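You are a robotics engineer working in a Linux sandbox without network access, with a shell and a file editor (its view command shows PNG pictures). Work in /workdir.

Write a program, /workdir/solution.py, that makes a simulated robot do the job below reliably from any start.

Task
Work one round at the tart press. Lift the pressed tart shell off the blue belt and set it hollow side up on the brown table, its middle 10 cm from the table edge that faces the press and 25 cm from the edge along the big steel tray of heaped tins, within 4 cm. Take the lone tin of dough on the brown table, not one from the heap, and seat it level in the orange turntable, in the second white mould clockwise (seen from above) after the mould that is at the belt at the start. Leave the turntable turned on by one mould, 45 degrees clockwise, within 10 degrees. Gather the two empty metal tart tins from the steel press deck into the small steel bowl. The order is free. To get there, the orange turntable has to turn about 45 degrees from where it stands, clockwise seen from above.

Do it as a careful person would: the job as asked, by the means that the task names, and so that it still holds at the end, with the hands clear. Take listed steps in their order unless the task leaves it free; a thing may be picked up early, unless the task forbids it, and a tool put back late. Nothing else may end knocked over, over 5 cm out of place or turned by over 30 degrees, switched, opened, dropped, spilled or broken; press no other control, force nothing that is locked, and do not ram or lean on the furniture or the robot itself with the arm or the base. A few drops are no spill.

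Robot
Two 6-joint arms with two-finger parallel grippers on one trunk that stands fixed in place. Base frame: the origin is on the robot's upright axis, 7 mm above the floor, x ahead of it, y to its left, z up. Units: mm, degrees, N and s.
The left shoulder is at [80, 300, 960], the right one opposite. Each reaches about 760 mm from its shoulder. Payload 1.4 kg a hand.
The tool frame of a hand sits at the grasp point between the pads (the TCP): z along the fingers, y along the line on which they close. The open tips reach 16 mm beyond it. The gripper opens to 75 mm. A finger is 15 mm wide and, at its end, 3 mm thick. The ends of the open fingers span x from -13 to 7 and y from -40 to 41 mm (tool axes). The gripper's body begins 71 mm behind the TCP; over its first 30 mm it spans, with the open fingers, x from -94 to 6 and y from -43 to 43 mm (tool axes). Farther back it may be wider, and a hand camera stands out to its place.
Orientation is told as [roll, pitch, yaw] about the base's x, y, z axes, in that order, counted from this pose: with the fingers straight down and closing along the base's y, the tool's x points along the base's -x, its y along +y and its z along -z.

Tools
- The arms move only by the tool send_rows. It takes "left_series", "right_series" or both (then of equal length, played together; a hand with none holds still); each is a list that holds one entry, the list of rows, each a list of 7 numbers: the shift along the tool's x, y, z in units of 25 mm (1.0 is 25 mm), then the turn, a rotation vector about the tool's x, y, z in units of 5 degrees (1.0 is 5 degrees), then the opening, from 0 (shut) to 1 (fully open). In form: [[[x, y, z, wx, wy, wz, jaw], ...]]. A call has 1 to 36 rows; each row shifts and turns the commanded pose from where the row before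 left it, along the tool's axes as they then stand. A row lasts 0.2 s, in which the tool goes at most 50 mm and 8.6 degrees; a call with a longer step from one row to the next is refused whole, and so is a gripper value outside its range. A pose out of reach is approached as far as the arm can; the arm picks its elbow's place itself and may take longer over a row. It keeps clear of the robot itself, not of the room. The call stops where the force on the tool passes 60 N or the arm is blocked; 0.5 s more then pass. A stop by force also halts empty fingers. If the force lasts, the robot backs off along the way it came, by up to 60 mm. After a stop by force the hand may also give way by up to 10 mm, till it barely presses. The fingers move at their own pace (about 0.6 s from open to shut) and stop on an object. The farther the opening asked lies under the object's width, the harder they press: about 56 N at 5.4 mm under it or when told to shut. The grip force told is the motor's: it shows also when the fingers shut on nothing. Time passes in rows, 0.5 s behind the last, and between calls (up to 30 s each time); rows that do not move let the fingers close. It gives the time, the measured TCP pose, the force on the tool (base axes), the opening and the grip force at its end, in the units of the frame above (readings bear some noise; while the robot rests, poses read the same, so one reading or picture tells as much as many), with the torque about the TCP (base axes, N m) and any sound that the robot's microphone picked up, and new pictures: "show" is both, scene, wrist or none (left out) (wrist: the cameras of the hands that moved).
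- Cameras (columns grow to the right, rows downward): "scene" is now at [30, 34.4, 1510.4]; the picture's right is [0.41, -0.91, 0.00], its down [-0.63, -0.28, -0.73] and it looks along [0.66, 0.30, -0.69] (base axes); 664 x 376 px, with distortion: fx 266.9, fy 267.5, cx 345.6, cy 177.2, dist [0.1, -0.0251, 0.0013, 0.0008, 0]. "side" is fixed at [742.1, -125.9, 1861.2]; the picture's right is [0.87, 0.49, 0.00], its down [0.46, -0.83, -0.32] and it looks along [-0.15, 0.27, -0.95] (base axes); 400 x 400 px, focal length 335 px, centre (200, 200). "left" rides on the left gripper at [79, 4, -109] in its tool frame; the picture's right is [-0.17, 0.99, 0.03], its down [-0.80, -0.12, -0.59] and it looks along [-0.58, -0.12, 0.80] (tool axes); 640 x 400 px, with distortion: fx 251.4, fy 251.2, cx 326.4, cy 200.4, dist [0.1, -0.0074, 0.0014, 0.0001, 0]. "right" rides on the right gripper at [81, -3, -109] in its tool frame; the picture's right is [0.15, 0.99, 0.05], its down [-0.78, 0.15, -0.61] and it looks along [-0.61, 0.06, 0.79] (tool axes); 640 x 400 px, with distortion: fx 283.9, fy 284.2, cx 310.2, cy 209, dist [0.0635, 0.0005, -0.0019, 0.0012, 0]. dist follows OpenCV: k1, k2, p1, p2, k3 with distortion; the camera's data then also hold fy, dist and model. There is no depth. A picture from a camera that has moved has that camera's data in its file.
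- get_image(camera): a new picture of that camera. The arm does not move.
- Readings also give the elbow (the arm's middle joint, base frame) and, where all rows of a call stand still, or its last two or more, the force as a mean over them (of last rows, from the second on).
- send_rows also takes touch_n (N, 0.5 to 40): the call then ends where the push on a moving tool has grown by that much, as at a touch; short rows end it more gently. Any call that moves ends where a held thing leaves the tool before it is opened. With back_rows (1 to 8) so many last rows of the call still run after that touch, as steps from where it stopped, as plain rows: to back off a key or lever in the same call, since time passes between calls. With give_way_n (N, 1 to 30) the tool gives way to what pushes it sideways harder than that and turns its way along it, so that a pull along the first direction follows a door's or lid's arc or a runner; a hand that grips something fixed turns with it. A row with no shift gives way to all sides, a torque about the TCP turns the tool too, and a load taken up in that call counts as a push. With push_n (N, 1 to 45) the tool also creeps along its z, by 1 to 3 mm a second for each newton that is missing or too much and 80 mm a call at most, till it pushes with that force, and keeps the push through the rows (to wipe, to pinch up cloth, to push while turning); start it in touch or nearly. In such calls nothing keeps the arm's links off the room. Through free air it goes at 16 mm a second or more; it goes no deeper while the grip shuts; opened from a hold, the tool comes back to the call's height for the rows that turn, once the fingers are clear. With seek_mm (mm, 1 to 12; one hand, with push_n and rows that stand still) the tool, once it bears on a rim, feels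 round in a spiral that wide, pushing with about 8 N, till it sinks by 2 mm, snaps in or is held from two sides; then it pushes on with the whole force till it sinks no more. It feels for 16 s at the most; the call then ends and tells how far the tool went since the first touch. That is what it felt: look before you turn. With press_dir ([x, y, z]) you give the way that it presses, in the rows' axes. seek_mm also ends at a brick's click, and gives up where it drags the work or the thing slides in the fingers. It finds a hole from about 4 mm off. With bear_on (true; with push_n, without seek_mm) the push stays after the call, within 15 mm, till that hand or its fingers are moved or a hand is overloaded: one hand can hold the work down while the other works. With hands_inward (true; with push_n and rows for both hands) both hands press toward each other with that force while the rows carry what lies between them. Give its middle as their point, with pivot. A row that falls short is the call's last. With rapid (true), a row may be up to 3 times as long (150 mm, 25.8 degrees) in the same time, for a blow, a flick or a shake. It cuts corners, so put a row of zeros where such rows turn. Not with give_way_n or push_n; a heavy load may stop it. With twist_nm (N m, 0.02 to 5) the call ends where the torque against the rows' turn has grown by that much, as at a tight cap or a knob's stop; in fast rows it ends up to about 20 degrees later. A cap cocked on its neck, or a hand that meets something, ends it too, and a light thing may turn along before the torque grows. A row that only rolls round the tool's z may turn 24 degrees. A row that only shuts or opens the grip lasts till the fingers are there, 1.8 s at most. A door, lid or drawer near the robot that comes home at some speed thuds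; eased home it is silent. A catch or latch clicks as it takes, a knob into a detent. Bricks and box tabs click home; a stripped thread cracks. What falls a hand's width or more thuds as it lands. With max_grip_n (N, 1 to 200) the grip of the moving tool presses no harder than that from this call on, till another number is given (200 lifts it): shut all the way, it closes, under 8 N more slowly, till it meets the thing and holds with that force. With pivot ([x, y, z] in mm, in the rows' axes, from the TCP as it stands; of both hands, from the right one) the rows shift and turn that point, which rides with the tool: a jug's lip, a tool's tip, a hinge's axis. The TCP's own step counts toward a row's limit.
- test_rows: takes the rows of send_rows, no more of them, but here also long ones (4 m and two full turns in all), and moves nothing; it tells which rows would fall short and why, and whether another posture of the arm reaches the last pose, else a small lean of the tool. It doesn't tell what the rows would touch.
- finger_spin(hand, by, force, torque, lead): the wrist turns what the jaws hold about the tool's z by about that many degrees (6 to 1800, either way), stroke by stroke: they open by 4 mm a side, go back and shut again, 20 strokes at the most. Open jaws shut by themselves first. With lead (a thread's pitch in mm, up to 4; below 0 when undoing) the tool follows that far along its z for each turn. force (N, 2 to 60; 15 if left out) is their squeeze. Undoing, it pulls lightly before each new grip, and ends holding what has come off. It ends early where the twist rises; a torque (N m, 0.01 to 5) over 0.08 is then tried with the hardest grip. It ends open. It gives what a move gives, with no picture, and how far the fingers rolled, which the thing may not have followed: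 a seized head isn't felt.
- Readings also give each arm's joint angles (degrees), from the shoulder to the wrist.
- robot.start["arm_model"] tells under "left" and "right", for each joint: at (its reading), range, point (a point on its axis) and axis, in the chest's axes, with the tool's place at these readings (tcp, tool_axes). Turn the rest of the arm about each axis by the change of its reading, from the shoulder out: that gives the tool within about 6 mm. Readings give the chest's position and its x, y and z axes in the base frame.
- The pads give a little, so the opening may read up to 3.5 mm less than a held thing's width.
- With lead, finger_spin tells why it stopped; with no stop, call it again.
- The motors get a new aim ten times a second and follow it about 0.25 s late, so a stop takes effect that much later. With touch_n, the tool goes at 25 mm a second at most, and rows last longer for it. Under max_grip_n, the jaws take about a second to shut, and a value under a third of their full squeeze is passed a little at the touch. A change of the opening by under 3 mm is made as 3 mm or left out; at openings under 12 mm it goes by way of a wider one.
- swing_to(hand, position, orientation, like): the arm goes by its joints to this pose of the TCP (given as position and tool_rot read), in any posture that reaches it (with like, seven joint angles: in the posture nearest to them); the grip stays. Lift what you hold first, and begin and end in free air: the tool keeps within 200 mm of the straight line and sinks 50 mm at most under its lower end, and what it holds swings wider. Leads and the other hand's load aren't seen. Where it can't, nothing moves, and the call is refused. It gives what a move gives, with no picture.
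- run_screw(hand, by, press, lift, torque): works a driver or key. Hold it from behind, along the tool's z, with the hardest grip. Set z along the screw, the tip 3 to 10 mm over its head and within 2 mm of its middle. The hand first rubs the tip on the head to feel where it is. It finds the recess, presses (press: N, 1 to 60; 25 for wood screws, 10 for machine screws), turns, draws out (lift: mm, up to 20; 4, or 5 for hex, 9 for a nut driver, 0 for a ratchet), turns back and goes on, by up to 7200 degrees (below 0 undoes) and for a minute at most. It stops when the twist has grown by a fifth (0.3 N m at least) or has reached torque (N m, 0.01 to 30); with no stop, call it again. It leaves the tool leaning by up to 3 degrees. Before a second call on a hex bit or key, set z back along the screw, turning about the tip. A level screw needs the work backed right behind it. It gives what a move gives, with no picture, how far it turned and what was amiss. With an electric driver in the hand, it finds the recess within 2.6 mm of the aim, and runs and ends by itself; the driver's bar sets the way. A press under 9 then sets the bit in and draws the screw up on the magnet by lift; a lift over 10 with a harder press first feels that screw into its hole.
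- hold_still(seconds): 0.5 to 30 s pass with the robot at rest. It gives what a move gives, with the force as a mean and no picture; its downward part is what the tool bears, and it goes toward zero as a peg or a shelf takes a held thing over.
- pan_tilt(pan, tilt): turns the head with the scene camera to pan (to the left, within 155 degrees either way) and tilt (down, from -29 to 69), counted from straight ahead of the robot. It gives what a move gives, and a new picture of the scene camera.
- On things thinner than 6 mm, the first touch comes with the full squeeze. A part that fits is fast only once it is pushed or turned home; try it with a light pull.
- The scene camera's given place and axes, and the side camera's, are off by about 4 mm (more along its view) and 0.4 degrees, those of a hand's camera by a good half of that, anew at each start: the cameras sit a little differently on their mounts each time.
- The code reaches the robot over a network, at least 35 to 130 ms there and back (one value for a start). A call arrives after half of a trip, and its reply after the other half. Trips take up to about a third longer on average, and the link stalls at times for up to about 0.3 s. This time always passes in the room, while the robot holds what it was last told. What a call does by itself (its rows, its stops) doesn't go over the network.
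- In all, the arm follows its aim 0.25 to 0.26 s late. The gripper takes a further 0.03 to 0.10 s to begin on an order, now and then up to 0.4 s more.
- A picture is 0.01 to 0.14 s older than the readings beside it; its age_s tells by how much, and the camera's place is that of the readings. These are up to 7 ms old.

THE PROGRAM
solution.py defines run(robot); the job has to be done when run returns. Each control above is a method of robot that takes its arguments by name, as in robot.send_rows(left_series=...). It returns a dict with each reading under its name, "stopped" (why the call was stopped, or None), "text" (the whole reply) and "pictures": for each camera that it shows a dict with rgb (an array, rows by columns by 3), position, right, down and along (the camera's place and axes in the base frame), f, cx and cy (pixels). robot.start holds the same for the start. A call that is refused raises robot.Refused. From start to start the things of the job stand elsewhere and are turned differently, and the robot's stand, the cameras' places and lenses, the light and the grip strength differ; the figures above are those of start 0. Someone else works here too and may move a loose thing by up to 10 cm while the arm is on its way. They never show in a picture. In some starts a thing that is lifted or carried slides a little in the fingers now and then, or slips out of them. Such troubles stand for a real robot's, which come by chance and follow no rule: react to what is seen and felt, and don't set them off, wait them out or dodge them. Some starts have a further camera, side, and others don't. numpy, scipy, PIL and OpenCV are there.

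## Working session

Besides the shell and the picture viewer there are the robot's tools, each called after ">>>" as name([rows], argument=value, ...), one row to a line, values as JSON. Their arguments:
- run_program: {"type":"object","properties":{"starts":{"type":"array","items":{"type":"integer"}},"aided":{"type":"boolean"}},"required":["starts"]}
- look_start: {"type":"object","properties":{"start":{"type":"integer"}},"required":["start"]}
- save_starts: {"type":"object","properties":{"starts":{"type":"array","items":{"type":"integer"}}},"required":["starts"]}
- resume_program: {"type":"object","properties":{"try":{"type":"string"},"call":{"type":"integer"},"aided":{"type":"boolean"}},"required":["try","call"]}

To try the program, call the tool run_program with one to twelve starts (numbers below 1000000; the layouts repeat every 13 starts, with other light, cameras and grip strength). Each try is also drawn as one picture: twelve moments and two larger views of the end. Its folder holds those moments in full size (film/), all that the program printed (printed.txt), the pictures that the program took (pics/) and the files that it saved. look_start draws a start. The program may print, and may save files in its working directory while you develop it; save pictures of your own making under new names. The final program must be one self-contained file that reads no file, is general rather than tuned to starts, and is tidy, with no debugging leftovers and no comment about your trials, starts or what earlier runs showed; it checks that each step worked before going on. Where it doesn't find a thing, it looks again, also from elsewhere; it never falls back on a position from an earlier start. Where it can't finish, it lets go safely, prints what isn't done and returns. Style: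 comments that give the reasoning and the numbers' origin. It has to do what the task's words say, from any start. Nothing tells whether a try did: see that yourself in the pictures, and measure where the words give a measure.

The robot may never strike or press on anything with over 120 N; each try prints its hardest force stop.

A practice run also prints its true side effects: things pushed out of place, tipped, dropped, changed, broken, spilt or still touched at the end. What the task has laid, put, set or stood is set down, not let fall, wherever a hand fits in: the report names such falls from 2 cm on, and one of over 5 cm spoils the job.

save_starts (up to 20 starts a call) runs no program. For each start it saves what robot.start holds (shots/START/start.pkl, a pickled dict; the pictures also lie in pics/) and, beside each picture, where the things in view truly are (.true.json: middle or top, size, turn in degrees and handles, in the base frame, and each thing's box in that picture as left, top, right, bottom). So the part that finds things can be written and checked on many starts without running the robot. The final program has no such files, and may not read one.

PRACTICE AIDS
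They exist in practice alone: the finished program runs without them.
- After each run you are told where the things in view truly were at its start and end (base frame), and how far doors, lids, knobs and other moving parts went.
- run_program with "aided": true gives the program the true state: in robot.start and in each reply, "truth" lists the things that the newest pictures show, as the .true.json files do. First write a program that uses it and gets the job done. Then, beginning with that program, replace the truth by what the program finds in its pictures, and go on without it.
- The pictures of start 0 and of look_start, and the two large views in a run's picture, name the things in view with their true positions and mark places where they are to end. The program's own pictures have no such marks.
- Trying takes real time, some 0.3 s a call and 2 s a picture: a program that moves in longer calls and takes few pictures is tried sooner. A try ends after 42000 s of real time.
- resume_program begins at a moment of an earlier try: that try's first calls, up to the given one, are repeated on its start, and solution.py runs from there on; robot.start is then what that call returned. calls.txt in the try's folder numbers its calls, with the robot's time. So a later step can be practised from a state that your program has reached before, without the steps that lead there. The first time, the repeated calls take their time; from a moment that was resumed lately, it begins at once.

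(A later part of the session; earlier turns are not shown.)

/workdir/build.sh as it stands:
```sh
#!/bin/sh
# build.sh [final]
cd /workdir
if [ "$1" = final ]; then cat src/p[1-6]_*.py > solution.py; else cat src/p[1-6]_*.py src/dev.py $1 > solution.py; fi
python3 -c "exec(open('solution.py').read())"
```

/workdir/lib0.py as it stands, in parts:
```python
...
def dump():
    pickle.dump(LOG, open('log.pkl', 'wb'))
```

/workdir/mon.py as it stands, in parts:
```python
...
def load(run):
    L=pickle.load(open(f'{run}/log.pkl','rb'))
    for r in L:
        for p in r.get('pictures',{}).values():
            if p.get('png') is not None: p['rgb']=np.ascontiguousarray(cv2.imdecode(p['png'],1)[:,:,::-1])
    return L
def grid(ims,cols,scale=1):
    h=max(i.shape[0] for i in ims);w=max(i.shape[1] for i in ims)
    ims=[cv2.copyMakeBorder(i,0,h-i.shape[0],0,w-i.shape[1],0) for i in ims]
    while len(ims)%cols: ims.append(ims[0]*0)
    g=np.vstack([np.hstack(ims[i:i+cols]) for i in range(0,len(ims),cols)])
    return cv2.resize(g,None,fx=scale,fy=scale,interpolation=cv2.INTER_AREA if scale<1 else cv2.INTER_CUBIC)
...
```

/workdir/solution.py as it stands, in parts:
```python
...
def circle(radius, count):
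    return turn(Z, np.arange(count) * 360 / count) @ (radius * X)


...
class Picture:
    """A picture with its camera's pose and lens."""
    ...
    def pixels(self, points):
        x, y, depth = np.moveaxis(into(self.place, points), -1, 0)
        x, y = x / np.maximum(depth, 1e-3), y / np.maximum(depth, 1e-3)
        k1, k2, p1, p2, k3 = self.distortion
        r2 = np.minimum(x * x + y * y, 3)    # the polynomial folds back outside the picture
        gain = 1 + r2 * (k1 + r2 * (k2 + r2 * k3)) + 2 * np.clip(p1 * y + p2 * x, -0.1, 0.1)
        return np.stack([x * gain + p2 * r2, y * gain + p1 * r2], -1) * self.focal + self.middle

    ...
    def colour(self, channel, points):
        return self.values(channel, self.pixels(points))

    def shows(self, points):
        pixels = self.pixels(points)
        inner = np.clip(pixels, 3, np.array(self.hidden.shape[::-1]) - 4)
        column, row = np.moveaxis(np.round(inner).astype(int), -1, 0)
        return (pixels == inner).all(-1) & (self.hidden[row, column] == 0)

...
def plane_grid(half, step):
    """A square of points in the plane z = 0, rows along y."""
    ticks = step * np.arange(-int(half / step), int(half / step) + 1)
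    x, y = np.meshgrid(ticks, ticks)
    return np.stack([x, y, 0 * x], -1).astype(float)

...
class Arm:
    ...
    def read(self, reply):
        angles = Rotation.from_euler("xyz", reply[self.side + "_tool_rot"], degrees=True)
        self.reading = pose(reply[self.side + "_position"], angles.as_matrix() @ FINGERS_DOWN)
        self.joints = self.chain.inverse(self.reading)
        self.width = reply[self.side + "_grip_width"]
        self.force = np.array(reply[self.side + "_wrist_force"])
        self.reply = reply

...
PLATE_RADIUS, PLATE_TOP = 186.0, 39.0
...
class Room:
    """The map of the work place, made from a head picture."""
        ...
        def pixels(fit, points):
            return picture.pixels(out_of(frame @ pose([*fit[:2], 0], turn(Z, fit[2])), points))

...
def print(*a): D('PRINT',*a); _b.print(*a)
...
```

```bash
cd /workdir && cat src/p3_arm.py src/dev.py; cat t20.py; python3 mon.py runs/017_start34 2 1 3:s 8:s
```

```text
# ---------------------------------------------------------------- the arm

OPEN = 75.0
TIP = np.array([-1.0, 0.0, 16.0])    # midway between the finger ends, in the tool frame


class Chain:
    """An arm's kinematics as the readings have them.

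    The angles used here are: azimuth, shoulder from upright, elbow from straight,
    wrist pitch from straight, wrist swing to the left, and roll.
    """
    # The arm model's ranges in these angles, less 3 degrees. The elbow stays bent,
    # since rows fall short at the least error when the arm is straight.
    LOW = np.array([-145.0, -85.0, 7.0, -71.0, -85.0, -115.0])
    HIGH = np.array([145.0, 115.0, 158.0, 98.0, 85.0, 115.0])

    def __init__(self, model, chest):
        point, axis = np.array(model["point"]) + chest, np.array(model["axis"])
        wrist = point[5] + axis[5] * dot(point[6] - point[5], axis[5])
        self.base = np.array([point[0, 0], point[0, 1], point[1, 2]])
        self.links = length(np.diff([self.base, point[1], point[3], point[4], wrist], axis=0))
        self.tool = np.array(model["tool_axes"]) @ (np.array(model["tcp"]) + chest - wrist)

    def forward(self, joints):
        angles = np.moveaxis(joints, -1, 0)
        axes = turn(Z, angles[0])
        place = self.base + self.links[0] * axes[..., 0]
        for link in (1, 2, 3):
            axes = axes @ turn(Y, angles[link])
            place = place + self.links[link] * axes[..., 2]
        axes = axes @ turn(X, -angles[4]) @ turn(Z, angles[5])
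        return pose(place + axes @ self.tool, axes)

    def inverse(self, tool):
        """The angles for a pose, elbow up; toward one out of reach, 3 mm short of a straight arm."""
        neck, upper, fore, knuckle = self.links
        fingers, back = tool[..., :3, 2], tool[..., :3, 0]
        wrist = tool[..., :3, 3] - tool[..., :3, :3] @ self.tool - self.base
        ahead = unit(level(wrist))
        swing = np.arcsin(np.clip(dot(fingers, np.cross(Z, ahead)), -1, 1))
        pitch = np.arctan2(dot(fingers, ahead), fingers[..., 2]) % (2 * np.pi)
        far = dot(wrist, ahead) - neck - knuckle * np.sin(pitch)
        high = wrist[..., 2] - knuckle * np.cos(pitch)
        elbow = np.arccos(np.clip((far ** 2 + high ** 2 - upper ** 2 - fore ** 2)
                                  / (2 * upper * fore), -1, 0.976))
        shoulder = np.arctan2(far, high) - np.arctan2(fore * np.sin(elbow),
                                                      upper + fore * np.cos(elbow))
        unrolled = ahead * np.cos(pitch)[..., None] - Z * np.sin(pitch)[..., None]
        roll = np.arctan2(dot(np.cross(unrolled, back), fingers), dot(unrolled, back))
        angles = [np.radians(bearing(wrist)), shoulder, elbow, pitch - shoulder - elbow, swing, roll]
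        return np.degrees(np.stack(angles, -1))


class Calibration:
    """Where the hand truly is for given readings, fitted to all that its camera has seen.

    The unknowns are an offset and a gain for each joint, the wrist's droop under
    the gripper's weight, a shift that also takes up the head camera's error, and
    how far each rim truly lies beside the place where it was first believed to be.
    """
    # The spreads follow from the stated 2 to 6 degrees at the hand. Its own
    # weight bends the arm down by a degree or two and some millimetres.
    SPREAD = np.r_[1.0, 1.5, 1.5, 2.5, 2.5, 3.0, [0.015] * 6, 1.0, 8.0, 8.0, 8.0]
    USUAL = np.r_[np.zeros(12), 1.5, 0.0, 0.0, -5.0]
    MID_POSTURE = np.array([0.0, 45.0, 50.0, 60.0, 0.0, 0.0])

    def __init__(self, chain):
        self.chain = chain
        self.errors = self.USUAL.copy()
        self.landmarks = {}
        self.sightings = []

    def deflection(self, joints, errors):
        angles = errors[:6] + errors[6:12] * (joints - self.MID_POSTURE)
        angles[..., 3] += errors[12] * np.sin(np.radians(joints[..., 1:4].sum(-1)))
        return angles

    def tool(self, joints, errors=None):
        errors = self.errors if errors is None else errors
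        return shifted(self.chain.forward(joints + self.deflection(joints, errors)), errors[13:])

    def joints(self, tool):
        true = self.chain.inverse(shifted(tool, -self.errors[13:]))
        joints = true
        for _ in range(3):
            joints = true - self.deflection(joints, self.errors)
        return joints

    def add(self, joints, eye, seen, spot):
        """Note where a resting rim was seen from a posture, by the calibration so far."""
        number = self.landmarks.setdefault(spot, (len(self.landmarks), spot.centre, spot.doubt))[0]
        distance, ray = length(seen - eye), unit(seen - eye)
        along = np.outer(ray, ray)
        # The direction is good to a pixel and the millimetre of play in the joints.
        # As the elbow straightens beyond 35 degrees, the hand strays by half a millimetre a degree.
        play = 1 + max(35 - joints[2], 0) / 2
        weight = ((np.eye(3) - along) / (play + distance / 400)
                  + along / (play + spot.kind.vagueness * distance))
        self.sightings.append((joints, np.r_[into(self.tool(joints), seen), 1], number, weight))

    def fit(self):
        joints, seen, numbers, weights = map(np.array, zip(*self.sightings))
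        _, believed, doubts = map(np.array, zip(*self.landmarks.values()))
        count = len(self.errors)

        def misses(unknowns):
            places = believed + doubts[:, None] * unknowns[count:].reshape(-1, 2) @ [X, Y]
            tools = self.tool(joints, self.USUAL + self.SPREAD * unknowns[:count])
            miss = np.einsum("nij,nj->ni", tools, seen)[:, :3] - places[numbers]
            return np.r_[np.einsum("nij,nj->ni", weights, miss).ravel(), unknowns]

        start = np.r_[(self.errors - self.USUAL) / self.SPREAD, np.zeros(2 * len(doubts))]
        best = least_squares(misses, start, loss="soft_l1", f_scale=1.5, ftol=1e-5).x
        self.errors = self.USUAL + self.SPREAD * best[:count]


def finger_corners(opening, side):
    """A finger's wedge in the tool frame, as the pictures show it: four corners at each of three levels."""
    sections = ((16, -8, 7, 3), (-12, -26, 7, 7), (-65, -94, 7, 28))    # z, x from, x to, thickness
    return np.array([[(x, side * (opening / 2 + y), z) for x in (low, high) for y in (0, thick)]
                     for z, low, high, thick in sections], float)


class Arm:
    """One arm, commanded in true poses."""
    # Friction lets each joint rest about this many degrees short of its command.
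    FRICTION = np.array([0.2, 0.75, 0.3, 0.35, 0.38, 0.3])

    def __init__(self, robot, side):
        self.robot, self.side = robot, side
        start = robot.start
        self.chain = Chain(start["arm_model"][side], np.array(start["chest position"]))
        self.calibration = Calibration(self.chain)
        self.read(start)
        camera = start["pictures"][side]
        self.given_mount = np.linalg.inv(self.reading) @ given_place(camera)
        self.mount = self.given_mount
        self.finger_pictures = []
        self.command = self.joints
        self.opening = min(self.width, OPEN)

    # What the arm knows

    def read(self, reply):
        angles = Rotation.from_euler("xyz", reply[self.side + "_tool_rot"], degrees=True)
        self.reading = pose(reply[self.side + "_position"], angles.as_matrix() @ FINGERS_DOWN)
        self.joints = self.chain.inverse(self.reading)
        self.width = reply[self.side + "_grip_width"]
        self.force = np.array(reply[self.side + "_wrist_force"])
        self.reply = reply

    @property
    def tool(self):
        return self.calibration.tool(self.joints)

    @property
    def presses(self):
        """Whether the hand bears down on something; friction alone shows as up to 4 N upward."""
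        return self.force[2] > 6

    def azimuth(self, points):
        return bearing(points - self.chain.base)

    def strain(self, tools):
        """A cost for poses that stretch the arm, infinite for those beyond its reach or its joints' limits.

        Under 45 degrees at the elbow the arm's height scatters by millimetres,
        and under 24 degrees less than 8 mm are left to correct with.
        """
        joints = self.calibration.joints(tools)
        short = length((self.calibration.tool(joints) - tools)[..., :3, 3])
        free = ((joints > Chain.LOW + 3) & (joints < Chain.HIGH - 3)).all(-1) & (short < 2)
        return np.where(free, np.interp(joints[..., 2], (12, 24, 45), (15, 3, 0)) + 5 * short, np.inf)

    def outline(self, opening):
        """Points over the fingers, the gripper's body and the camera, in the tool frame."""
        parts = []
        for side in (1, -1):
            end, neck, root = finger_corners(opening, side)
            parts += [*np.linspace(end, neck, 8), *np.linspace(neck, root, 12)[1:]]
        parts.append(choices((-94, -44, 6), (-43, 0, 43), (-71, -100)).T)
        parts += [circle(40, 8) + [-44, 0, z] for z in (-130, -170)]
        # The camera is a cube of some 26 mm behind its lens.
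        parts.append(out_of(self.mount, choices((-13, 13), (-13, 13), (-24, 2)).T))
        return np.concatenate(parts)

    # Looking

    def look(self):
        data = self.robot.get_image(camera=self.side)["pictures"][self.side]
        if self.width > OPEN - 1 and len(self.finger_pictures) < 5:
            self.finger_pictures.append(Picture(data, self.given_mount))
            self.fit_mount()
        self.joints = self.chain.inverse(given_place(data) @ np.linalg.inv(self.given_mount))
        tool = self.tool
        picture = Picture(data, tool @ self.mount)
        for side in (1, -1):
            picture.hide(out_of(tool, finger_corners(self.width, side).reshape(-1, 3)))
        picture.hide(out_of(tool, choices((-95, 9), (-70, 70), (-110, -64)).T))
        picture.hidden = cv2.dilate(picture.hidden, np.ones((7, 7)))
        return picture

    def fit_mount(self):
        """Find the camera's place on the hand, given only to 2 or 3 mm, from the open fingers' outline."""
        # The measured outline of a finger from its root round the tip, counted from the pad's plane.
        corners = np.array([[6, 19.2, -42], [6, 6.9, -12.5], [6, 2.7, 11],
                            [0, 0, 18], [-14, 0, 8.1], [-26, 0, -10.2]]) + Y * OPEN / 2
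        lens = self.finger_pictures[0]
        points, inward = [], []
        for side, first in product((1, -1), (0, 1, 3, 4)):
            ends = corners[first:first + 2] * [1, side, 1]
            points += list(np.linspace(*ends, 10)[1:-1])
            inward += [side * across(unit(np.diff(lens.pixels(ends), axis=0)[0]))] * 8
        points, inward = np.array(points), np.array(inward)
        shifts = plane_grid(6, 0.5).reshape(-1, 3) @ self.given_mount[:3, :3].T
        pixels = lens.pixels(points - shifts[:, None])
        contrast = sum(np.clip(picture.values("grey", pixels - 1.5 * inward)
                               - picture.values("grey", pixels + 1.5 * inward), -0.3, 0.3)
                       for picture in self.finger_pictures)
        shift = shifts[contrast.sum(1).argmax()]
        for reach in (3, 2):
            marks, strength = map(np.array, zip(*[
                picture.snap(lens.pixels(points - shift), inward, reach, "grey", "outline")
                for picture in self.finger_pictures]))
            shift = least_squares(
                lambda s: np.r_[2 * dot(lens.pixels(points - s) - marks, inward)[strength > 0.06], s],
                shift, loss="soft_l1").x
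        self.mount = shifted(self.given_mount, shift)

    # Moving

    def send(self, rows, **options):
        """Play rows of shift and turn; a stop or a row that falls short is trouble."""
        rows = [[*map(float, row), self.opening / OPEN] for row in rows]
        for first in range(0, len(rows), 36):
            try:
                reply = self.robot.send_rows(**{self.side + "_series": [rows[first:first + 36]]}, **options)
            except self.robot.Refused as refusal:
                raise Trouble(f"a move was refused: {refusal}") from refusal
            self.read(reply)
            if reply["stopped"] or "out of reach" in reply["text"]:
                self.command = self.joints
                raise Trouble(f"the {self.side} arm stopped: {reply['stopped'] or 'out of reach'}")

    def anchor(self):
        """Rows are relative, so their errors add up; a swing on the spot sets the command anew."""
        tool = self.chain.forward(self.command)
        angles = Rotation.from_matrix(tool[:3, :3] @ FINGERS_DOWN).as_euler("xyz", degrees=True)
        with suppress(self.robot.Refused):    # the sum of the rows then stands for it, good to a degree
            self.read(self.robot.swing_to(hand=self.side, like=self.reply[self.side + "_joint angles"],
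                                          position=tool[:3, 3].tolist(), orientation=angles.tolist()))

    def follow(self, postures, speed):
        """Go through postures at a speed in mm/s.

        The rows are laid out by the joints, so all lie within reach, and they
        start and end slowly, so that the soft arm does not swing past its aim.
        """
        corners = np.vstack([self.command, np.clip(postures, Chain.LOW, Chain.HIGH)])
        way = np.concatenate([np.linspace(a, b, 20) for a, b in zip(corners, corners[1:])])
        steps = self.rows_along(way)
        # A row lasts 0.2 s and may turn by 8.6 degrees; its units are 25 mm and 5 degrees.
        rows_needed = np.maximum(25 * length(steps[:, :3]) / (0.2 * speed), 5 * length(steps[:, 3:]) / 8)
        progress = np.r_[0, np.cumsum(rows_needed)]
        pace = np.r_[0.5, np.ones(int(progress[-1])), 0.6, 0.25]
        stops = np.r_[0, np.cumsum(pace)] / pace.sum() * progress[-1]
        path = np.stack([np.interp(stops, progress, angles) for angles in way.T], -1)
        self.command = corners[-1]
        self.send(self.rows_along(path))

    def rows_along(self, postures):
        tools = self.chain.forward(postures)
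        steps = np.linalg.inv(tools[:-1]) @ tools[1:]
        return np.c_[steps[:, :3, 3] / 25, Rotation.from_matrix(steps[:, :3, :3]).as_rotvec(degrees=True) / 5]

    def slide(self, tool, speed=60.0):
        """Go to a pose along a straight line."""
        line = self.calibration.joints(straight(self.tool, tool, 8))
        # A joint that has to move is led by most of its friction.
        moves = np.diff(np.vstack([self.joints, line]), axis=0) * len(line)
        self.follow(line + 0.8 * np.clip(moves, -self.FRICTION, self.FRICTION), speed)

    def settle(self, tool, tolerance=1.8, tries=4):
        """Nudge the command until the fingertips have got to the pose."""
        goal = self.calibration.joints(tool)
        for _ in range(tries):
            if length(out_of(self.tool, TIP) - out_of(tool, TIP)) < tolerance or self.presses:
                break
            miss, lag = goal - self.joints, self.command - self.joints
            # A joint that is short keeps the lead it has shown to need, but not so much
            # that it would press on anything. One that is there is left at ease.
            lead = np.sign(miss) * np.clip(lag * np.sign(miss), 0.7 * self.FRICTION, 2 * self.FRICTION)
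            self.follow([np.where(np.abs(miss) > 0.2 * self.FRICTION, goal + lead, goal + lag / 2)], 40.0)

    def land(self, tool, back):
        """Go to a pose short of which the hand may touch down, and ease back till it hardly presses."""
        self.slide(tool, 30.0)
        self.settle(tool, tolerance=2.5, tries=2)
        for _ in range(4):
            if not self.presses:
                break
            # Where it is stiffest, the arm gives by a millimetre for 3 N.
            tool = shifted(tool, self.force[2] / 4 * unit(back))
            self.follow([self.calibration.joints(tool)], 40.0)

    def set_jaws(self, opening, force=None):
        """Open or shut the fingers, and wait for them: a limited grip takes over a second."""
        self.opening = opening
        if force is None:
            self.send(np.zeros((3, 6)))
        else:
            self.send(np.zeros((8, 6)), max_grip_n=force)


# ======================= DEV HARNESS (not part of the final program)
import pickle as _pickle, traceback as _tb, builtins as _b
np.set_printoptions(precision=1, suppress=True, linewidth=200)
_LOG=[]; _TXT=[]
def D(*a):
    _TXT.append(f"[{len(_LOG)-1}] "+" ".join(f"{x:.2f}" if isinstance(x,(float,np.floating)) else str(x) for x in a))
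class _Proxy:
    def __init__(s,r): s._r=r; s.start=r.start; s.Refused=r.Refused; _LOG.append(dict(r.start,tag='start'))
    def __getattr__(s,n):
        f=getattr(s._r,n)
        def g(**k):
            tag='/'.join(fr.name for fr in _tb.extract_stack()[:-1] if fr.name not in('run','_run','<module>','_run_code','_run_module_as_main','send','follow','<lambda>','w'))
            try: r=f(**k)
            except Exception as e: D('REFUSED',n,e); _LOG.append(dict(tag='refused')); raise
            _LOG.append(dict(r,tag=tag[-40:],call=n,args=k))
            extra=[l for l in r.get('text','').split('\n') if l and not l.startswith(('left_','right_','chest','head','time','left joints','right joints'))]
            if extra and n!='get_image': D('   TEXT',tag[-40:],extra)
            return r
        return g
_run=run
def run(robot):
    try: _run(_Proxy(robot))
    finally:
        for r in _LOG:
            if 'pictures' in r: r['pictures']={c:dict(p,rgb=None,png=cv2.imencode('.png',np.asarray(p['rgb'])[:,:,::-1])[1]) for c,p in r['pictures'].items()}
        _pickle.dump(_LOG,open('log.pkl','wb')); open('dbg.txt','w').write('\n'.join(_TXT)+'\n')
def print(*a): D('PRINT',*a); _b.print(*a)
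_H={}
_TN={'empty tin':'browned tart tin','tin of dough':'tin of dough','bowl':'small steel bowl','tart shell':'tart shell'}
def _tru(kind,near):
    for r in _LOG[::-1]:
        if r.get('pictures'): break
    c=[t for t in r.get('truth',[]) if t['name']==_TN.get(kind.name)]
    if not c: return ''
    t=min(c,key=lambda t:length(np.array(t['centre'])-near)); return f"true-est {np.array(t['centre'])+(kind.height/2-.6)*Z-near} tilt {t.get('tilt')}"
def _hook(cls,name,after):
    o=getattr(cls,name)
    def w(s,*a,**k):
        n=len(_LOG); _H['n']=len(s.arm.calibration.sightings) if name=='look' else _H.get('n'); r=o(s,*a,**k); after(s,r,len(_LOG)-n,*a,**k); return r
    setattr(cls,name,w)
def _rp(s,p): return into(s.room.frame,p)
def _desc(s,t): q=s.arm.calibration.joints(t); return f"at {_rp(s,t[:3,3])} pitch {90-angle_between(t[:3,2],-Z):.0f} swing {wrap(bearing(t[:3,2])-s.arm.azimuth(t[:3,3])):.0f} roll {q[5]:.0f} elbow {q[2]:.0f}"
def _look(s,r,n,*a,**k):
    c=s.arm.calibration; sp=list(c.landmarks)
    D(' look',' '.join(f"{sp[k].kind.name.split()[-1]}{(c.tool(q)@v)[:3]-sp[k].centre}".replace(' ','_').replace('__','_').replace('[_','[') for q,v,k,w in c.sightings[_H['n']:]))
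    if s.load: D('  hold',s.hold[:3,3],100*s.hold[:3,2],'w',s.arm.width,_tru(s.origin.kind,(s.arm.tool@s.hold)[:3,3]))
_hook(Hand,'look',_look)
_hook(Hand,'spot',lambda s,r,n,name,pic,near,reach:D(' spot',name,reach,*((_rp(s,r.centre),'s',r.score,'lean',round(angle_between(r.normal,Z)),'el',round(90-angle_between(pic.eye-r.centre,Z)),_tru(s.room.things[name].kind,r.centre)) if r else ('NONE',_tru(s.room.things[name].kind,near)))))
_hook(Hand,'choose_grip',lambda s,r,n,sp,g:D('grip',sp.kind.name,_desc(s,r)))
_hook(Hand,'choose_release',lambda s,r,n,t,*a,**k:D('release',_desc(s,r),'rim',(r@s.hold)[:3,3]-t,'tilt',round(angle_between((r@s.hold)[:3,2],Z))))
_hook(Arm,'settle',lambda s,r,n,t,*a,**k:D('  settle',n,out_of(s.tool,TIP)-out_of(t,TIP),'F',np.array(s.reply['left_wrist_force'])))
_hook(Arm,'land',lambda s,r,n,t,*a,**k:D('  land',n,out_of(s.tool,TIP)-out_of(t,TIP),'F',s.force))
_hook(Arm,'set_jaws',lambda s,r,n,*a,**k:D('  jaws',a,s.width,s.reply['left_grasp_force']))
_hook(Round,'table_is_turned',lambda s,r,n:D('turned',s.room.turned))
_hook(Round,'calibrate',lambda s,r,n:D('cal',s.arm.calibration.errors[[0,1,2,3,4,5,12,13,14,15]],'mount',s.arm.mount[:3,3]-s.arm.given_mount[:3,3],'axis',s.room.axis,{k:(_rp(s,v.centre)[:2].round().tolist(),v.doubt) for k,v in s.room.things.items()}))
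import mon,sys,cv2
exec(open('solution.py').read())
ims=[]
for rn in sys.argv[1:]:
    for i,r in enumerate(mon.load(rn)):
        if r.get('call')=='pan_tilt':
            p=Picture(r['pictures']['scene'])
            try: room=Room(p); t=f'ok {room.axis}'
            except Trouble as e: t=str(e)
            print(rn,i,r['head pan, tilt'],t)
            im=r['pictures']['scene']['rgb'][:,:,::-1].copy(); cv2.putText(im,f'{rn[-7:]} {i} {t}',(5,20),0,.6,(0,255,0),2); ims.append(im)
cv2.imwrite('tmp/a.png',mon.grid([ims[k] for k in (0,1,6,7) if k<len(ims)],2,1.1))
```

View /workdir/tmp/a.png

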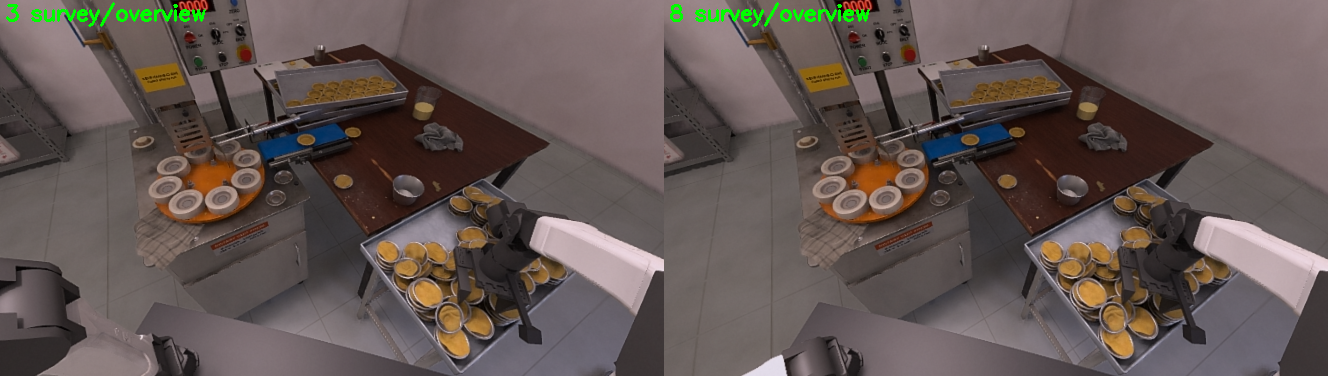

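```bash
cd /workdir && ./build.sh && cat > t30.py <<'E'
import mon,sys,cv2
exec(open('solution.py').read())
r=mon.load('runs/017_start34')[3]
p=Picture(r['pictures']['scene'])
fp = plane_grid(1200, 8) + 850 * Z
orange = (p.shows(fp) & (p.colour("redness", fp) > 0.27) & (p.colour("yellowness", fp) > 0.65))
g=gaussian_filter(orange.astype(float), 12)
near=fp.reshape(-1,3)[g.argmax()]; print(near,p.pixels(near),g.max())
m=((p.channels['redness']>.27)&(p.channels['yellowness']>.65))
im=r['pictures']['scene']['rgb'][:,:,::-1].copy(); im2=im.copy(); im2[m]=(0,255,0)
cv2.imwrite('tmp/a.png',np.hstack([im,im2]))
for n,(x,y) in dict(plate=(210,180),heap=(427,290),heap2=(455,342),dough=(343,181),table=(470,150),floor=(60,220),wall=(560,60),mould=(155,188),belt=(325,134)).items(): print(n,im[y,x][::-1],p.channels['redness'][y,x].round(2),p.channels['yellowness'][y,x].round(2))
E
python3 t30.py; ls runs | tr '\n' ' '; ls shots
```

```text
[1200. 1200.  850.] [144.8  75.5] 0.6512048179787258
plate [160  78  12] 0.65 1.32
heap [200 142  64] 0.32 0.71
heap2 [203 147  71] 0.31 0.66
dough [130  93  45] 0.3 0.61
table [52 28 24] 0.47 0.1
floor [109 101  98] 0.07 0.02
wall [127 109 110] 0.14 -0.01
mould [147 125 115] 0.15 0.08
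belt [ 3 50 95] -1.38 -0.55
002_start0 003_start0 003_start1 003_start2 003_start5 003_start7 003_start8 004_start0 005_start0 006_start0 006_start3 007_start0 007_start5 008_start0 008_start2 008_start8 009_start0 009_start1 009_start3 009_start5 009_start7 009_start8 010_start0 010_start1 010_start5 010_start7 010_start8 011_start5 011_start8 012_start10 012_start2 012_start3 012_start4 012_start6 012_start9 013_start18 013_start20 013_start21 014_start14 014_start20 015_start20 015_start21 015_start22 016_start24 016_start25 016_start27 016_start28 016_start29 016_start30 016_start31 017_start30 017_start33 017_start34 0
1
10
14
15
16
18
19
2
3
4
5
6
7
8
9
```

View /workdir/tmp/a.png

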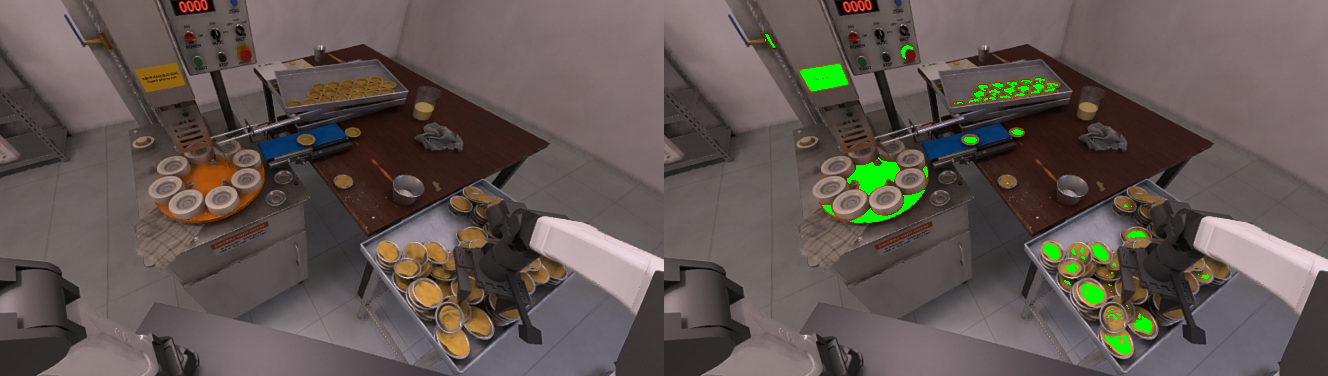

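>>> save_starts(starts=[1001,1002,1003,1004,1005,1006,1007,1008,1009,1010,1011,1012,1013,1014,1015,1016,1017,1018,1019,1020])

```text
shots/1001: start.pkl, pics/000_scene.true.json, pics/000_right.true.json, pics/000_left.true.json, pics/000_side.true.json
shots/1002: start.pkl, pics/000_scene.true.json, pics/000_right.true.json, pics/000_left.true.json, pics/000_side.true.json
shots/1003: start.pkl, pics/000_scene.true.json, pics/000_right.true.json, pics/000_left.true.json, pics/000_side.true.json
shots/1004: start.pkl, pics/000_scene.true.json, pics/000_right.true.json, pics/000_left.true.json, pics/000_side.true.json
shots/1005: start.pkl, pics/000_scene.true.json, pics/000_right.true.json, pics/000_left.true.json, pics/000_side.true.json
shots/1006: start.pkl, pics/000_scene.true.json, pics/000_right.true.json, pics/000_left.true.json, pics/000_side.true.json
shots/1007: start.pkl, pics/000_scene.true.json, pics/000_right.true.json, pics/000_left.true.json, pics/000_side.true.json
shots/1008: start.pkl, pics/000_scene.true.json, pics/000_right.true.json, pics/000_left.true.json, pics/000_side.true.json
shots/1009: start.pkl, pics/000_scene.true.json, pics/000_right.true.json, pics/000_left.true.json, pics/000_side.true.json
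shots/1010: start.pkl, pics/000_scene.true.json, pics/000_right.true.json, pics/000_left.true.json, pics/000_side.true.json
shots/1011: start.pkl, pics/000_scene.true.json, pics/000_right.true.json, pics/000_left.true.json, pics/000_side.true.json
start 1012: the simulator could not run this start; take another
shots/1013: start.pkl, pics/000_scene.true.json, pics/000_right.true.json, pics/000_left.true.json, pics/000_side.true.json
shots/1014: start.pkl, pics/000_scene.true.json, pics/000_right.true.json, pics/000_left.true.json, pics/000_side.true.json
shots/1015: start.pkl, pics/000_scene.true.json, pics/000_right.true.json, pics/000_left.true.json, pics/000_side.true.json
shots/1016: start.pkl, pics/000_scene.true.json, pics/000_right.true.json, pics/000_left.true.json, pics/000_side.true.json
shots/1017: start.pkl, pics/000_scene.true.json, pics/000_right.true.json, pics/000_left.true.json, pics/000_side.true.json
shots/1018: start.pkl, pics/000_scene.true.json, pics/000_right.true.json, pics/000_left.true.json, pics/000_side.true.json
shots/1019: start.pkl, pics/000_scene.true.json, pics/000_right.true.json, pics/000_left.true.json, pics/000_side.true.json
shots/1020: start.pkl, pics/000_scene.true.json, pics/000_right.true.json, pics/000_left.true.json, pics/000_side.true.json
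```

>>> save_starts(starts=[1021,1022,1023,1024,1025,1026,1027,1028,1029,1030,1031,1032,1033,1034,1035,1036,1037,1038,1039,1040])

```text
shots/1021: start.pkl, pics/000_scene.true.json, pics/000_right.true.json, pics/000_left.true.json, pics/000_side.true.json
shots/1022: start.pkl, pics/000_scene.true.json, pics/000_right.true.json, pics/000_left.true.json, pics/000_side.true.json
start 1023: the simulator could not run this start; take another
shots/1024: start.pkl, pics/000_scene.true.json, pics/000_right.true.json, pics/000_left.true.json, pics/000_side.true.json
shots/1025: start.pkl, pics/000_scene.true.json, pics/000_right.true.json, pics/000_left.true.json, pics/000_side.true.json
shots/1026: start.pkl, pics/000_scene.true.json, pics/000_right.true.json, pics/000_left.true.json, pics/000_side.true.json
shots/1027: start.pkl, pics/000_scene.true.json, pics/000_right.true.json, pics/000_left.true.json, pics/000_side.true.json
shots/1028: start.pkl, pics/000_scene.true.json, pics/000_right.true.json, pics/000_left.true.json, pics/000_side.true.json
shots/1029: start.pkl, pics/000_scene.true.json, pics/000_right.true.json, pics/000_left.true.json, pics/000_side.true.json
shots/1030: start.pkl, pics/000_scene.true.json, pics/000_right.true.json, pics/000_left.true.json, pics/000_side.true.json
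shots/1031: start.pkl, pics/000_scene.true.json, pics/000_right.true.json, pics/000_left.true.json, pics/000_side.true.json
shots/1032: start.pkl, pics/000_scene.true.json, pics/000_right.true.json, pics/000_left.true.json, pics/000_side.true.json
shots/1033: start.pkl, pics/000_scene.true.json, pics/000_right.true.json, pics/000_left.true.json, pics/000_side.true.json
shots/1034: start.pkl, pics/000_scene.true.json, pics/000_right.true.json, pics/000_left.true.json, pics/000_side.true.json
start 1035: the simulator could not run this start; take another
shots/1036: start.pkl, pics/000_scene.true.json, pics/000_right.true.json, pics/000_left.true.json, pics/000_side.true.json
shots/1037: start.pkl, pics/000_scene.true.json, pics/000_right.true.json, pics/000_left.true.json, pics/000_side.true.json
start 1038: the simulator could not run this start; take another
shots/1039: start.pkl, pics/000_scene.true.json, pics/000_right.true.json, pics/000_left.true.json, pics/000_side.true.json
shots/1040: start.pkl, pics/000_scene.true.json, pics/000_right.true.json, pics/000_left.true.json, pics/000_side.true.json
```

```bash
cd /workdir && cat shots/1001/pics/000_scene.true.json | python3 -c "
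import json,sys
for t in json.load(sys.stdin) if 1 else 0: print(t)" | cut -c1-260 | head -30; cat mon.py; cat > t31.py <<'E'
import pickle,glob,sys,cv2,mon
exec(open('solution.py').read())
rows=[];ims=[]
for f in sorted(glob.glob('shots/*/start.pkl'),key=lambda s:int(s.split('/')[1])):
    s=pickle.load(open(f,'rb')); out=[]
    for c in ('scene','left'):
        p=Picture(s['pictures'][c]); out+=[np.median(p.channels['redness']),np.median(p.channels['yellowness']),np.exp(np.median(p.channels['grey']))-12]
    p=Picture(s['pictures']['scene'])
    r,y=p.channels['redness']-out[0],p.channels['yellowness']-out[1]
    m=(r>.3)&(y>.6)
    out+=[m.sum(),np.median(r[m]),np.median(y[m])]
    rows.append([int(f.split('/')[1])]+out)
    im=np.asarray(s['pictures']['scene']['rgb'])[:,:,::-1].copy(); cv2.putText(im,f.split('/')[1],(5,40),0,1.3,(0,255,0),3); ims.append(im)
np.set_printoptions(precision=2,suppress=True)
rows=np.array(rows); print(rows.min(0),'\n',rows.max(0),'\n',rows.std(0),'\n',np.median(rows,0))
for k in (1,2,3,5,6,8,9): print(k,rows[np.argsort(rows[:,k])][[0,1,-2,-1]][:,[0,k]].round(2).tolist())
cv2.imwrite('tmp/a.png',mon.grid(ims[16:],6,.36))
E
python3 t31.py
```

```text
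time_s
things
import pickle,sys,cv2,numpy as np
def load(run):
    L=pickle.load(open(f'{run}/log.pkl','rb'))
    for r in L:
        for p in r.get('pictures',{}).values():
            if p.get('png') is not None: p['rgb']=np.ascontiguousarray(cv2.imdecode(p['png'],1)[:,:,::-1])
    return L
def grid(ims,cols,scale=1):
    h=max(i.shape[0] for i in ims);w=max(i.shape[1] for i in ims)
    ims=[cv2.copyMakeBorder(i,0,h-i.shape[0],0,w-i.shape[1],0) for i in ims]
    while len(ims)%cols: ims.append(ims[0]*0)
    g=np.vstack([np.hstack(ims[i:i+cols]) for i in range(0,len(ims),cols)])
    return cv2.resize(g,None,fx=scale,fy=scale,interpolation=cv2.INTER_AREA if scale<1 else cv2.INTER_CUBIC)
if __name__=='__main__':
    L=load(sys.argv[1]); cols=int(sys.argv[2]); sc=float(sys.argv[3]); ims=[]
    items=sys.argv[4:] or [f'{i}:{c}' for i,r in enumerate(L) if i for c in r.get('pictures',{})]
    for it in items:
        i,c=(it+':').split(':')[:2]; r=L[int(i)]; c=c or list(r['pictures'])[0]
        c={'l':'left','r':'right','s':'scene','d':'side'}.get(c,c)
        im=r['pictures'][c]['rgb'][:,:,::-1].copy(); cv2.putText(im,f"{i} {r['tag']}",(5,20),0,0.7,(0,255,0),2); ims.append(im)
    cv2.imwrite('tmp/a.png',grid(ims,cols,sc))
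[ 0.   -0.07 -0.05 79.79 -0.11 -0.03 55.69 89.    0.35  0.66] 
 [1040.      0.12    0.15  136.01    0.11    0.16   94.79 2260.      0.55    1.49] 
 [466.82   0.04   0.04  11.76   0.05   0.04  10.18 594.98   0.04   0.17] 
 [1010.5     0.01    0.06  107.13    0.03    0.04   75.34  716.      0.43    0.87]
1 [[1020.0, -0.07], [4.0, -0.07], [15.0, 0.1], [1014.0, 0.12]]
2 [[1015.0, -0.05], [1037.0, -0.04], [7.0, 0.14], [1004.0, 0.15]]
3 [[1028.0, 79.79], [1013.0, 85.62], [1010.0, 129.82], [1008.0, 136.01]]
5 [[1028.0, -0.03], [1009.0, -0.02], [1016.0, 0.16], [1004.0, 0.16]]
6 [[1028.0, 55.69], [1003.0, 57.38], [1022.0, 93.56], [1016.0, 94.79]]
8 [[1011.0, 0.35], [1.0, 0.36], [10.0, 0.53], [1014.0, 0.55]]
9 [[1026.0, 0.66], [19.0, 0.67], [1021.0, 1.4], [1034.0, 1.49]]
```

View /workdir/tmp/a.png

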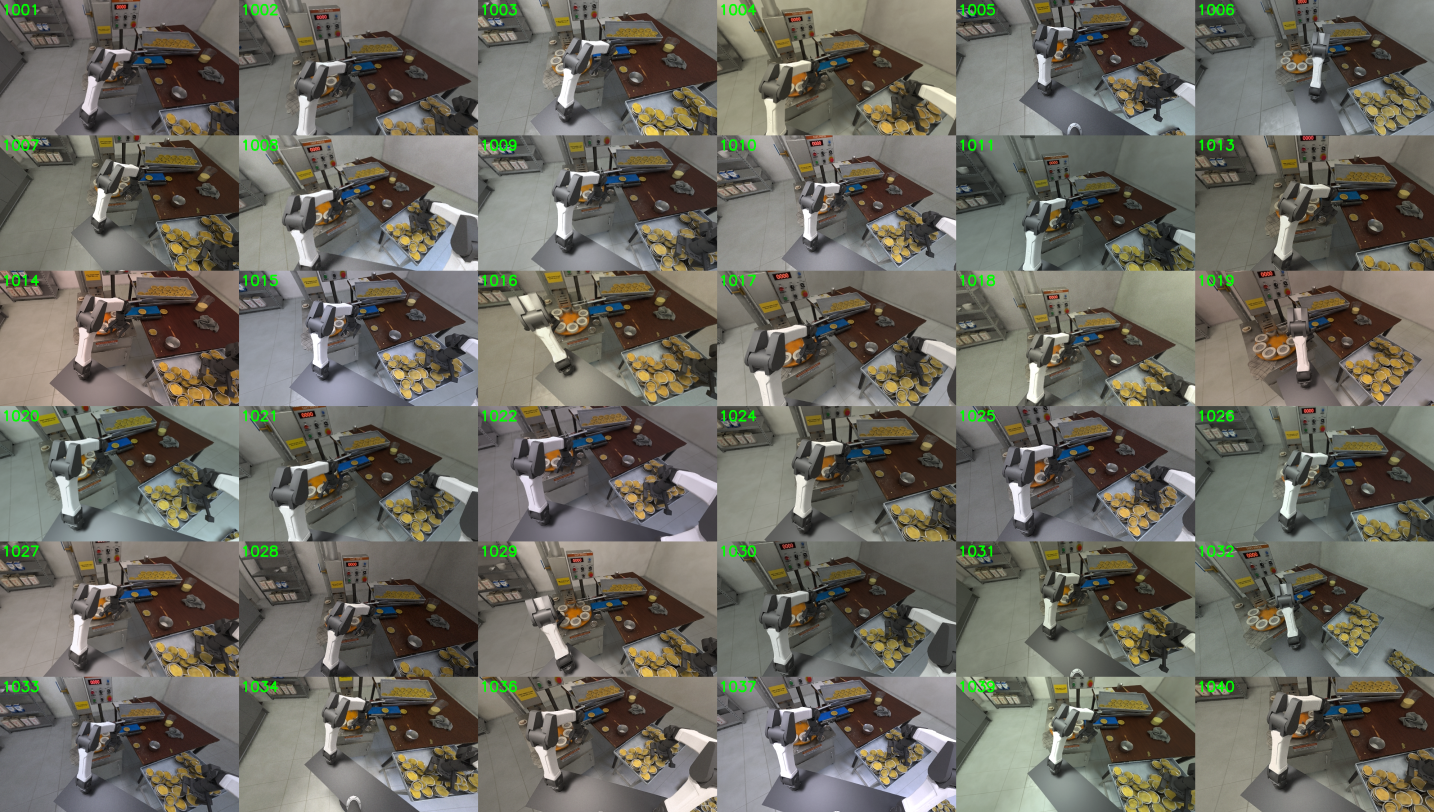

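```bash
cd /workdir && cat > t32.py <<'E'
# cache of overview pictures
import pickle,glob,mon,os
out={}
for rn in sorted(glob.glob('runs/*')):
    if not os.path.exists(rn+'/log.pkl'): continue
    st=int(rn.split('start')[1])
    try: L=mon.load(rn)
    except Exception as e: print(rn,e); continue
    ps=[r for r in L if r.get('call')=='pan_tilt']
    if ps: out[st]=[r['pictures']['scene'] for r in ps[:2] if 'survey' in r['tag']] or out.get(st)
pickle.dump(out,open('overviews.pkl','wb')); print({k:len(v or []) for k,v in out.items()})
E
python3 t32.py; cat > t33.py <<'E'
import pickle
exec(open('solution.py').read())
np.set_printoptions(precision=2,suppress=True)
for st,ps in pickle.load(open('overviews.pkl','rb')).items():
    p=Picture(ps[-1]); r0,y0=np.median(p.channels['redness']),np.median(p.channels['yellowness'])
    try: room=Room(p)
    except Trouble as e: _b.print(st,e); continue
    pts=room.axis+PLATE_TOP*Z+plane_grid(50,5).reshape(-1,3)
    r,y=p.channels['redness']-r0,p.channels['yellowness']-y0
    m=(y>.5); 
    px=p.pixels(room.axis+PLATE_TOP*Z+circle(230,20)).astype(np.int32); mm=np.zeros(m.shape,np.uint8); cv2.fillConvexPoly(mm,px,1)
    _b.print(st,np.r_[r0,y0],'plate r',np.percentile(p.colour('redness',pts)-r0,[20,50]),'y',np.percentile(p.colour('yellowness',pts)-y0,[20,50]),'other yellow r',np.percentile(r[m&(mm==0)],[50,90,97]))
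E
python3 t33.py
```

```text
{0: 1, 5: 2, 2: 1, 8: 1, 1: 1, 3: 1, 7: 1, 10: 1, 4: 1, 6: 1, 9: 1, 18: 2, 20: 1, 21: 1, 14: 1, 22: 1, 24: 1, 25: 1, 27: 1, 28: 1, 29: 1, 30: 1, 31: 2, 33: 1, 34: 2}
0 [0.02 0.01] plate r [0.44 0.46] y [1.24 1.47] other yellow r [0.15 0.17 0.18]
5 [-0.   0.1] plate r [0.45 0.47] y [0.9  1.04] other yellow r [0.15 0.2  0.64]
2 [0.1  0.07] plate r [0.39 0.41] y [1.   1.17] other yellow r [0.14 0.18 0.19]
8 [0.02 0.03] plate r [0.42 0.44] y [0.91 1.03] other yellow r [0.13 0.16 0.2 ]
1 [0.07 0.04] plate r [0.36 0.37] y [0.88 1.01] other yellow r [0.15 0.17 0.18]
3 [0.02 0.09] plate r [0.48 0.49] y [0.8  0.89] other yellow r [0.15 0.19 0.21]
7 [0.02 0.14] plate r [0.5  0.52] y [0.79 0.91] other yellow r [0.18 0.21 0.23]
10 [-0.03 -0.  ] plate r [0.53 0.55] y [1.29 1.55] other yellow r [0.16 0.2  0.25]
4 [-0.06  0.06] plate r [0.4  0.41] y [0.77 0.86] other yellow r [0.13 0.16 0.17]
6 [0.  0.1] plate r [0.42 0.44] y [0.69 0.77] other yellow r [0.16 0.19 0.2 ]
9 [0.04 0.06] plate r [0.53 0.55] y [1.31 1.63] other yellow r [0.17 0.2  0.22]
18 [-0.03  0.04] plate r [0.45 0.46] y [0.79 0.89] other yellow r [0.18 0.2  0.22]
20 [0.   0.02] plate r [0.44 0.45] y [1.42 1.7 ] other yellow r [0.16 0.18 0.41]
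21 [0.05 0.02] plate r [0.5  0.52] y [1.14 1.35] other yellow r [0.16 0.19 0.25]
14 [0.04 0.01] plate r [0.41 0.43] y [1.02 1.22] other yellow r [0.14 0.18 0.2 ]
22 [0.03 0.1 ] plate r [0.43 0.45] y [0.7  0.79] other yellow r [0.14 0.2  0.21]
24 [-0.04  0.03] plate r [0.44 0.45] y [0.74 0.85] other yellow r [0.15 0.22 0.23]
25 [0.07 0.06] plate r [0.48 0.49] y [0.93 1.07] other yellow r [0.15 0.19 0.2 ]
27 [0.01 0.08] plate r [0.41 0.43] y [0.84 1.  ] other yellow r [0.13 0.15 0.19]
28 [0.05 0.  ] plate r [0.47 0.49] y [1.3  1.61] other yellow r [0.17 0.23 0.24]
29 [0.02 0.03] plate r [0.46 0.48] y [0.72 0.83] other yellow r [0.14 0.19 0.21]
30 [-0.03 -0.05] plate r [0.5  0.52] y [1.05 1.21] other yellow r [0.18 0.22 0.25]
31 [-0.03  0.07] plate r [0.4  0.41] y [0.91 1.03] other yellow r [0.15 0.17 0.18]
33 [-0.01  0.06] plate r [0.54 0.56] y [0.87 0.99] other yellow r [0.21 0.23 0.24]
34 the turntable is not in view
```

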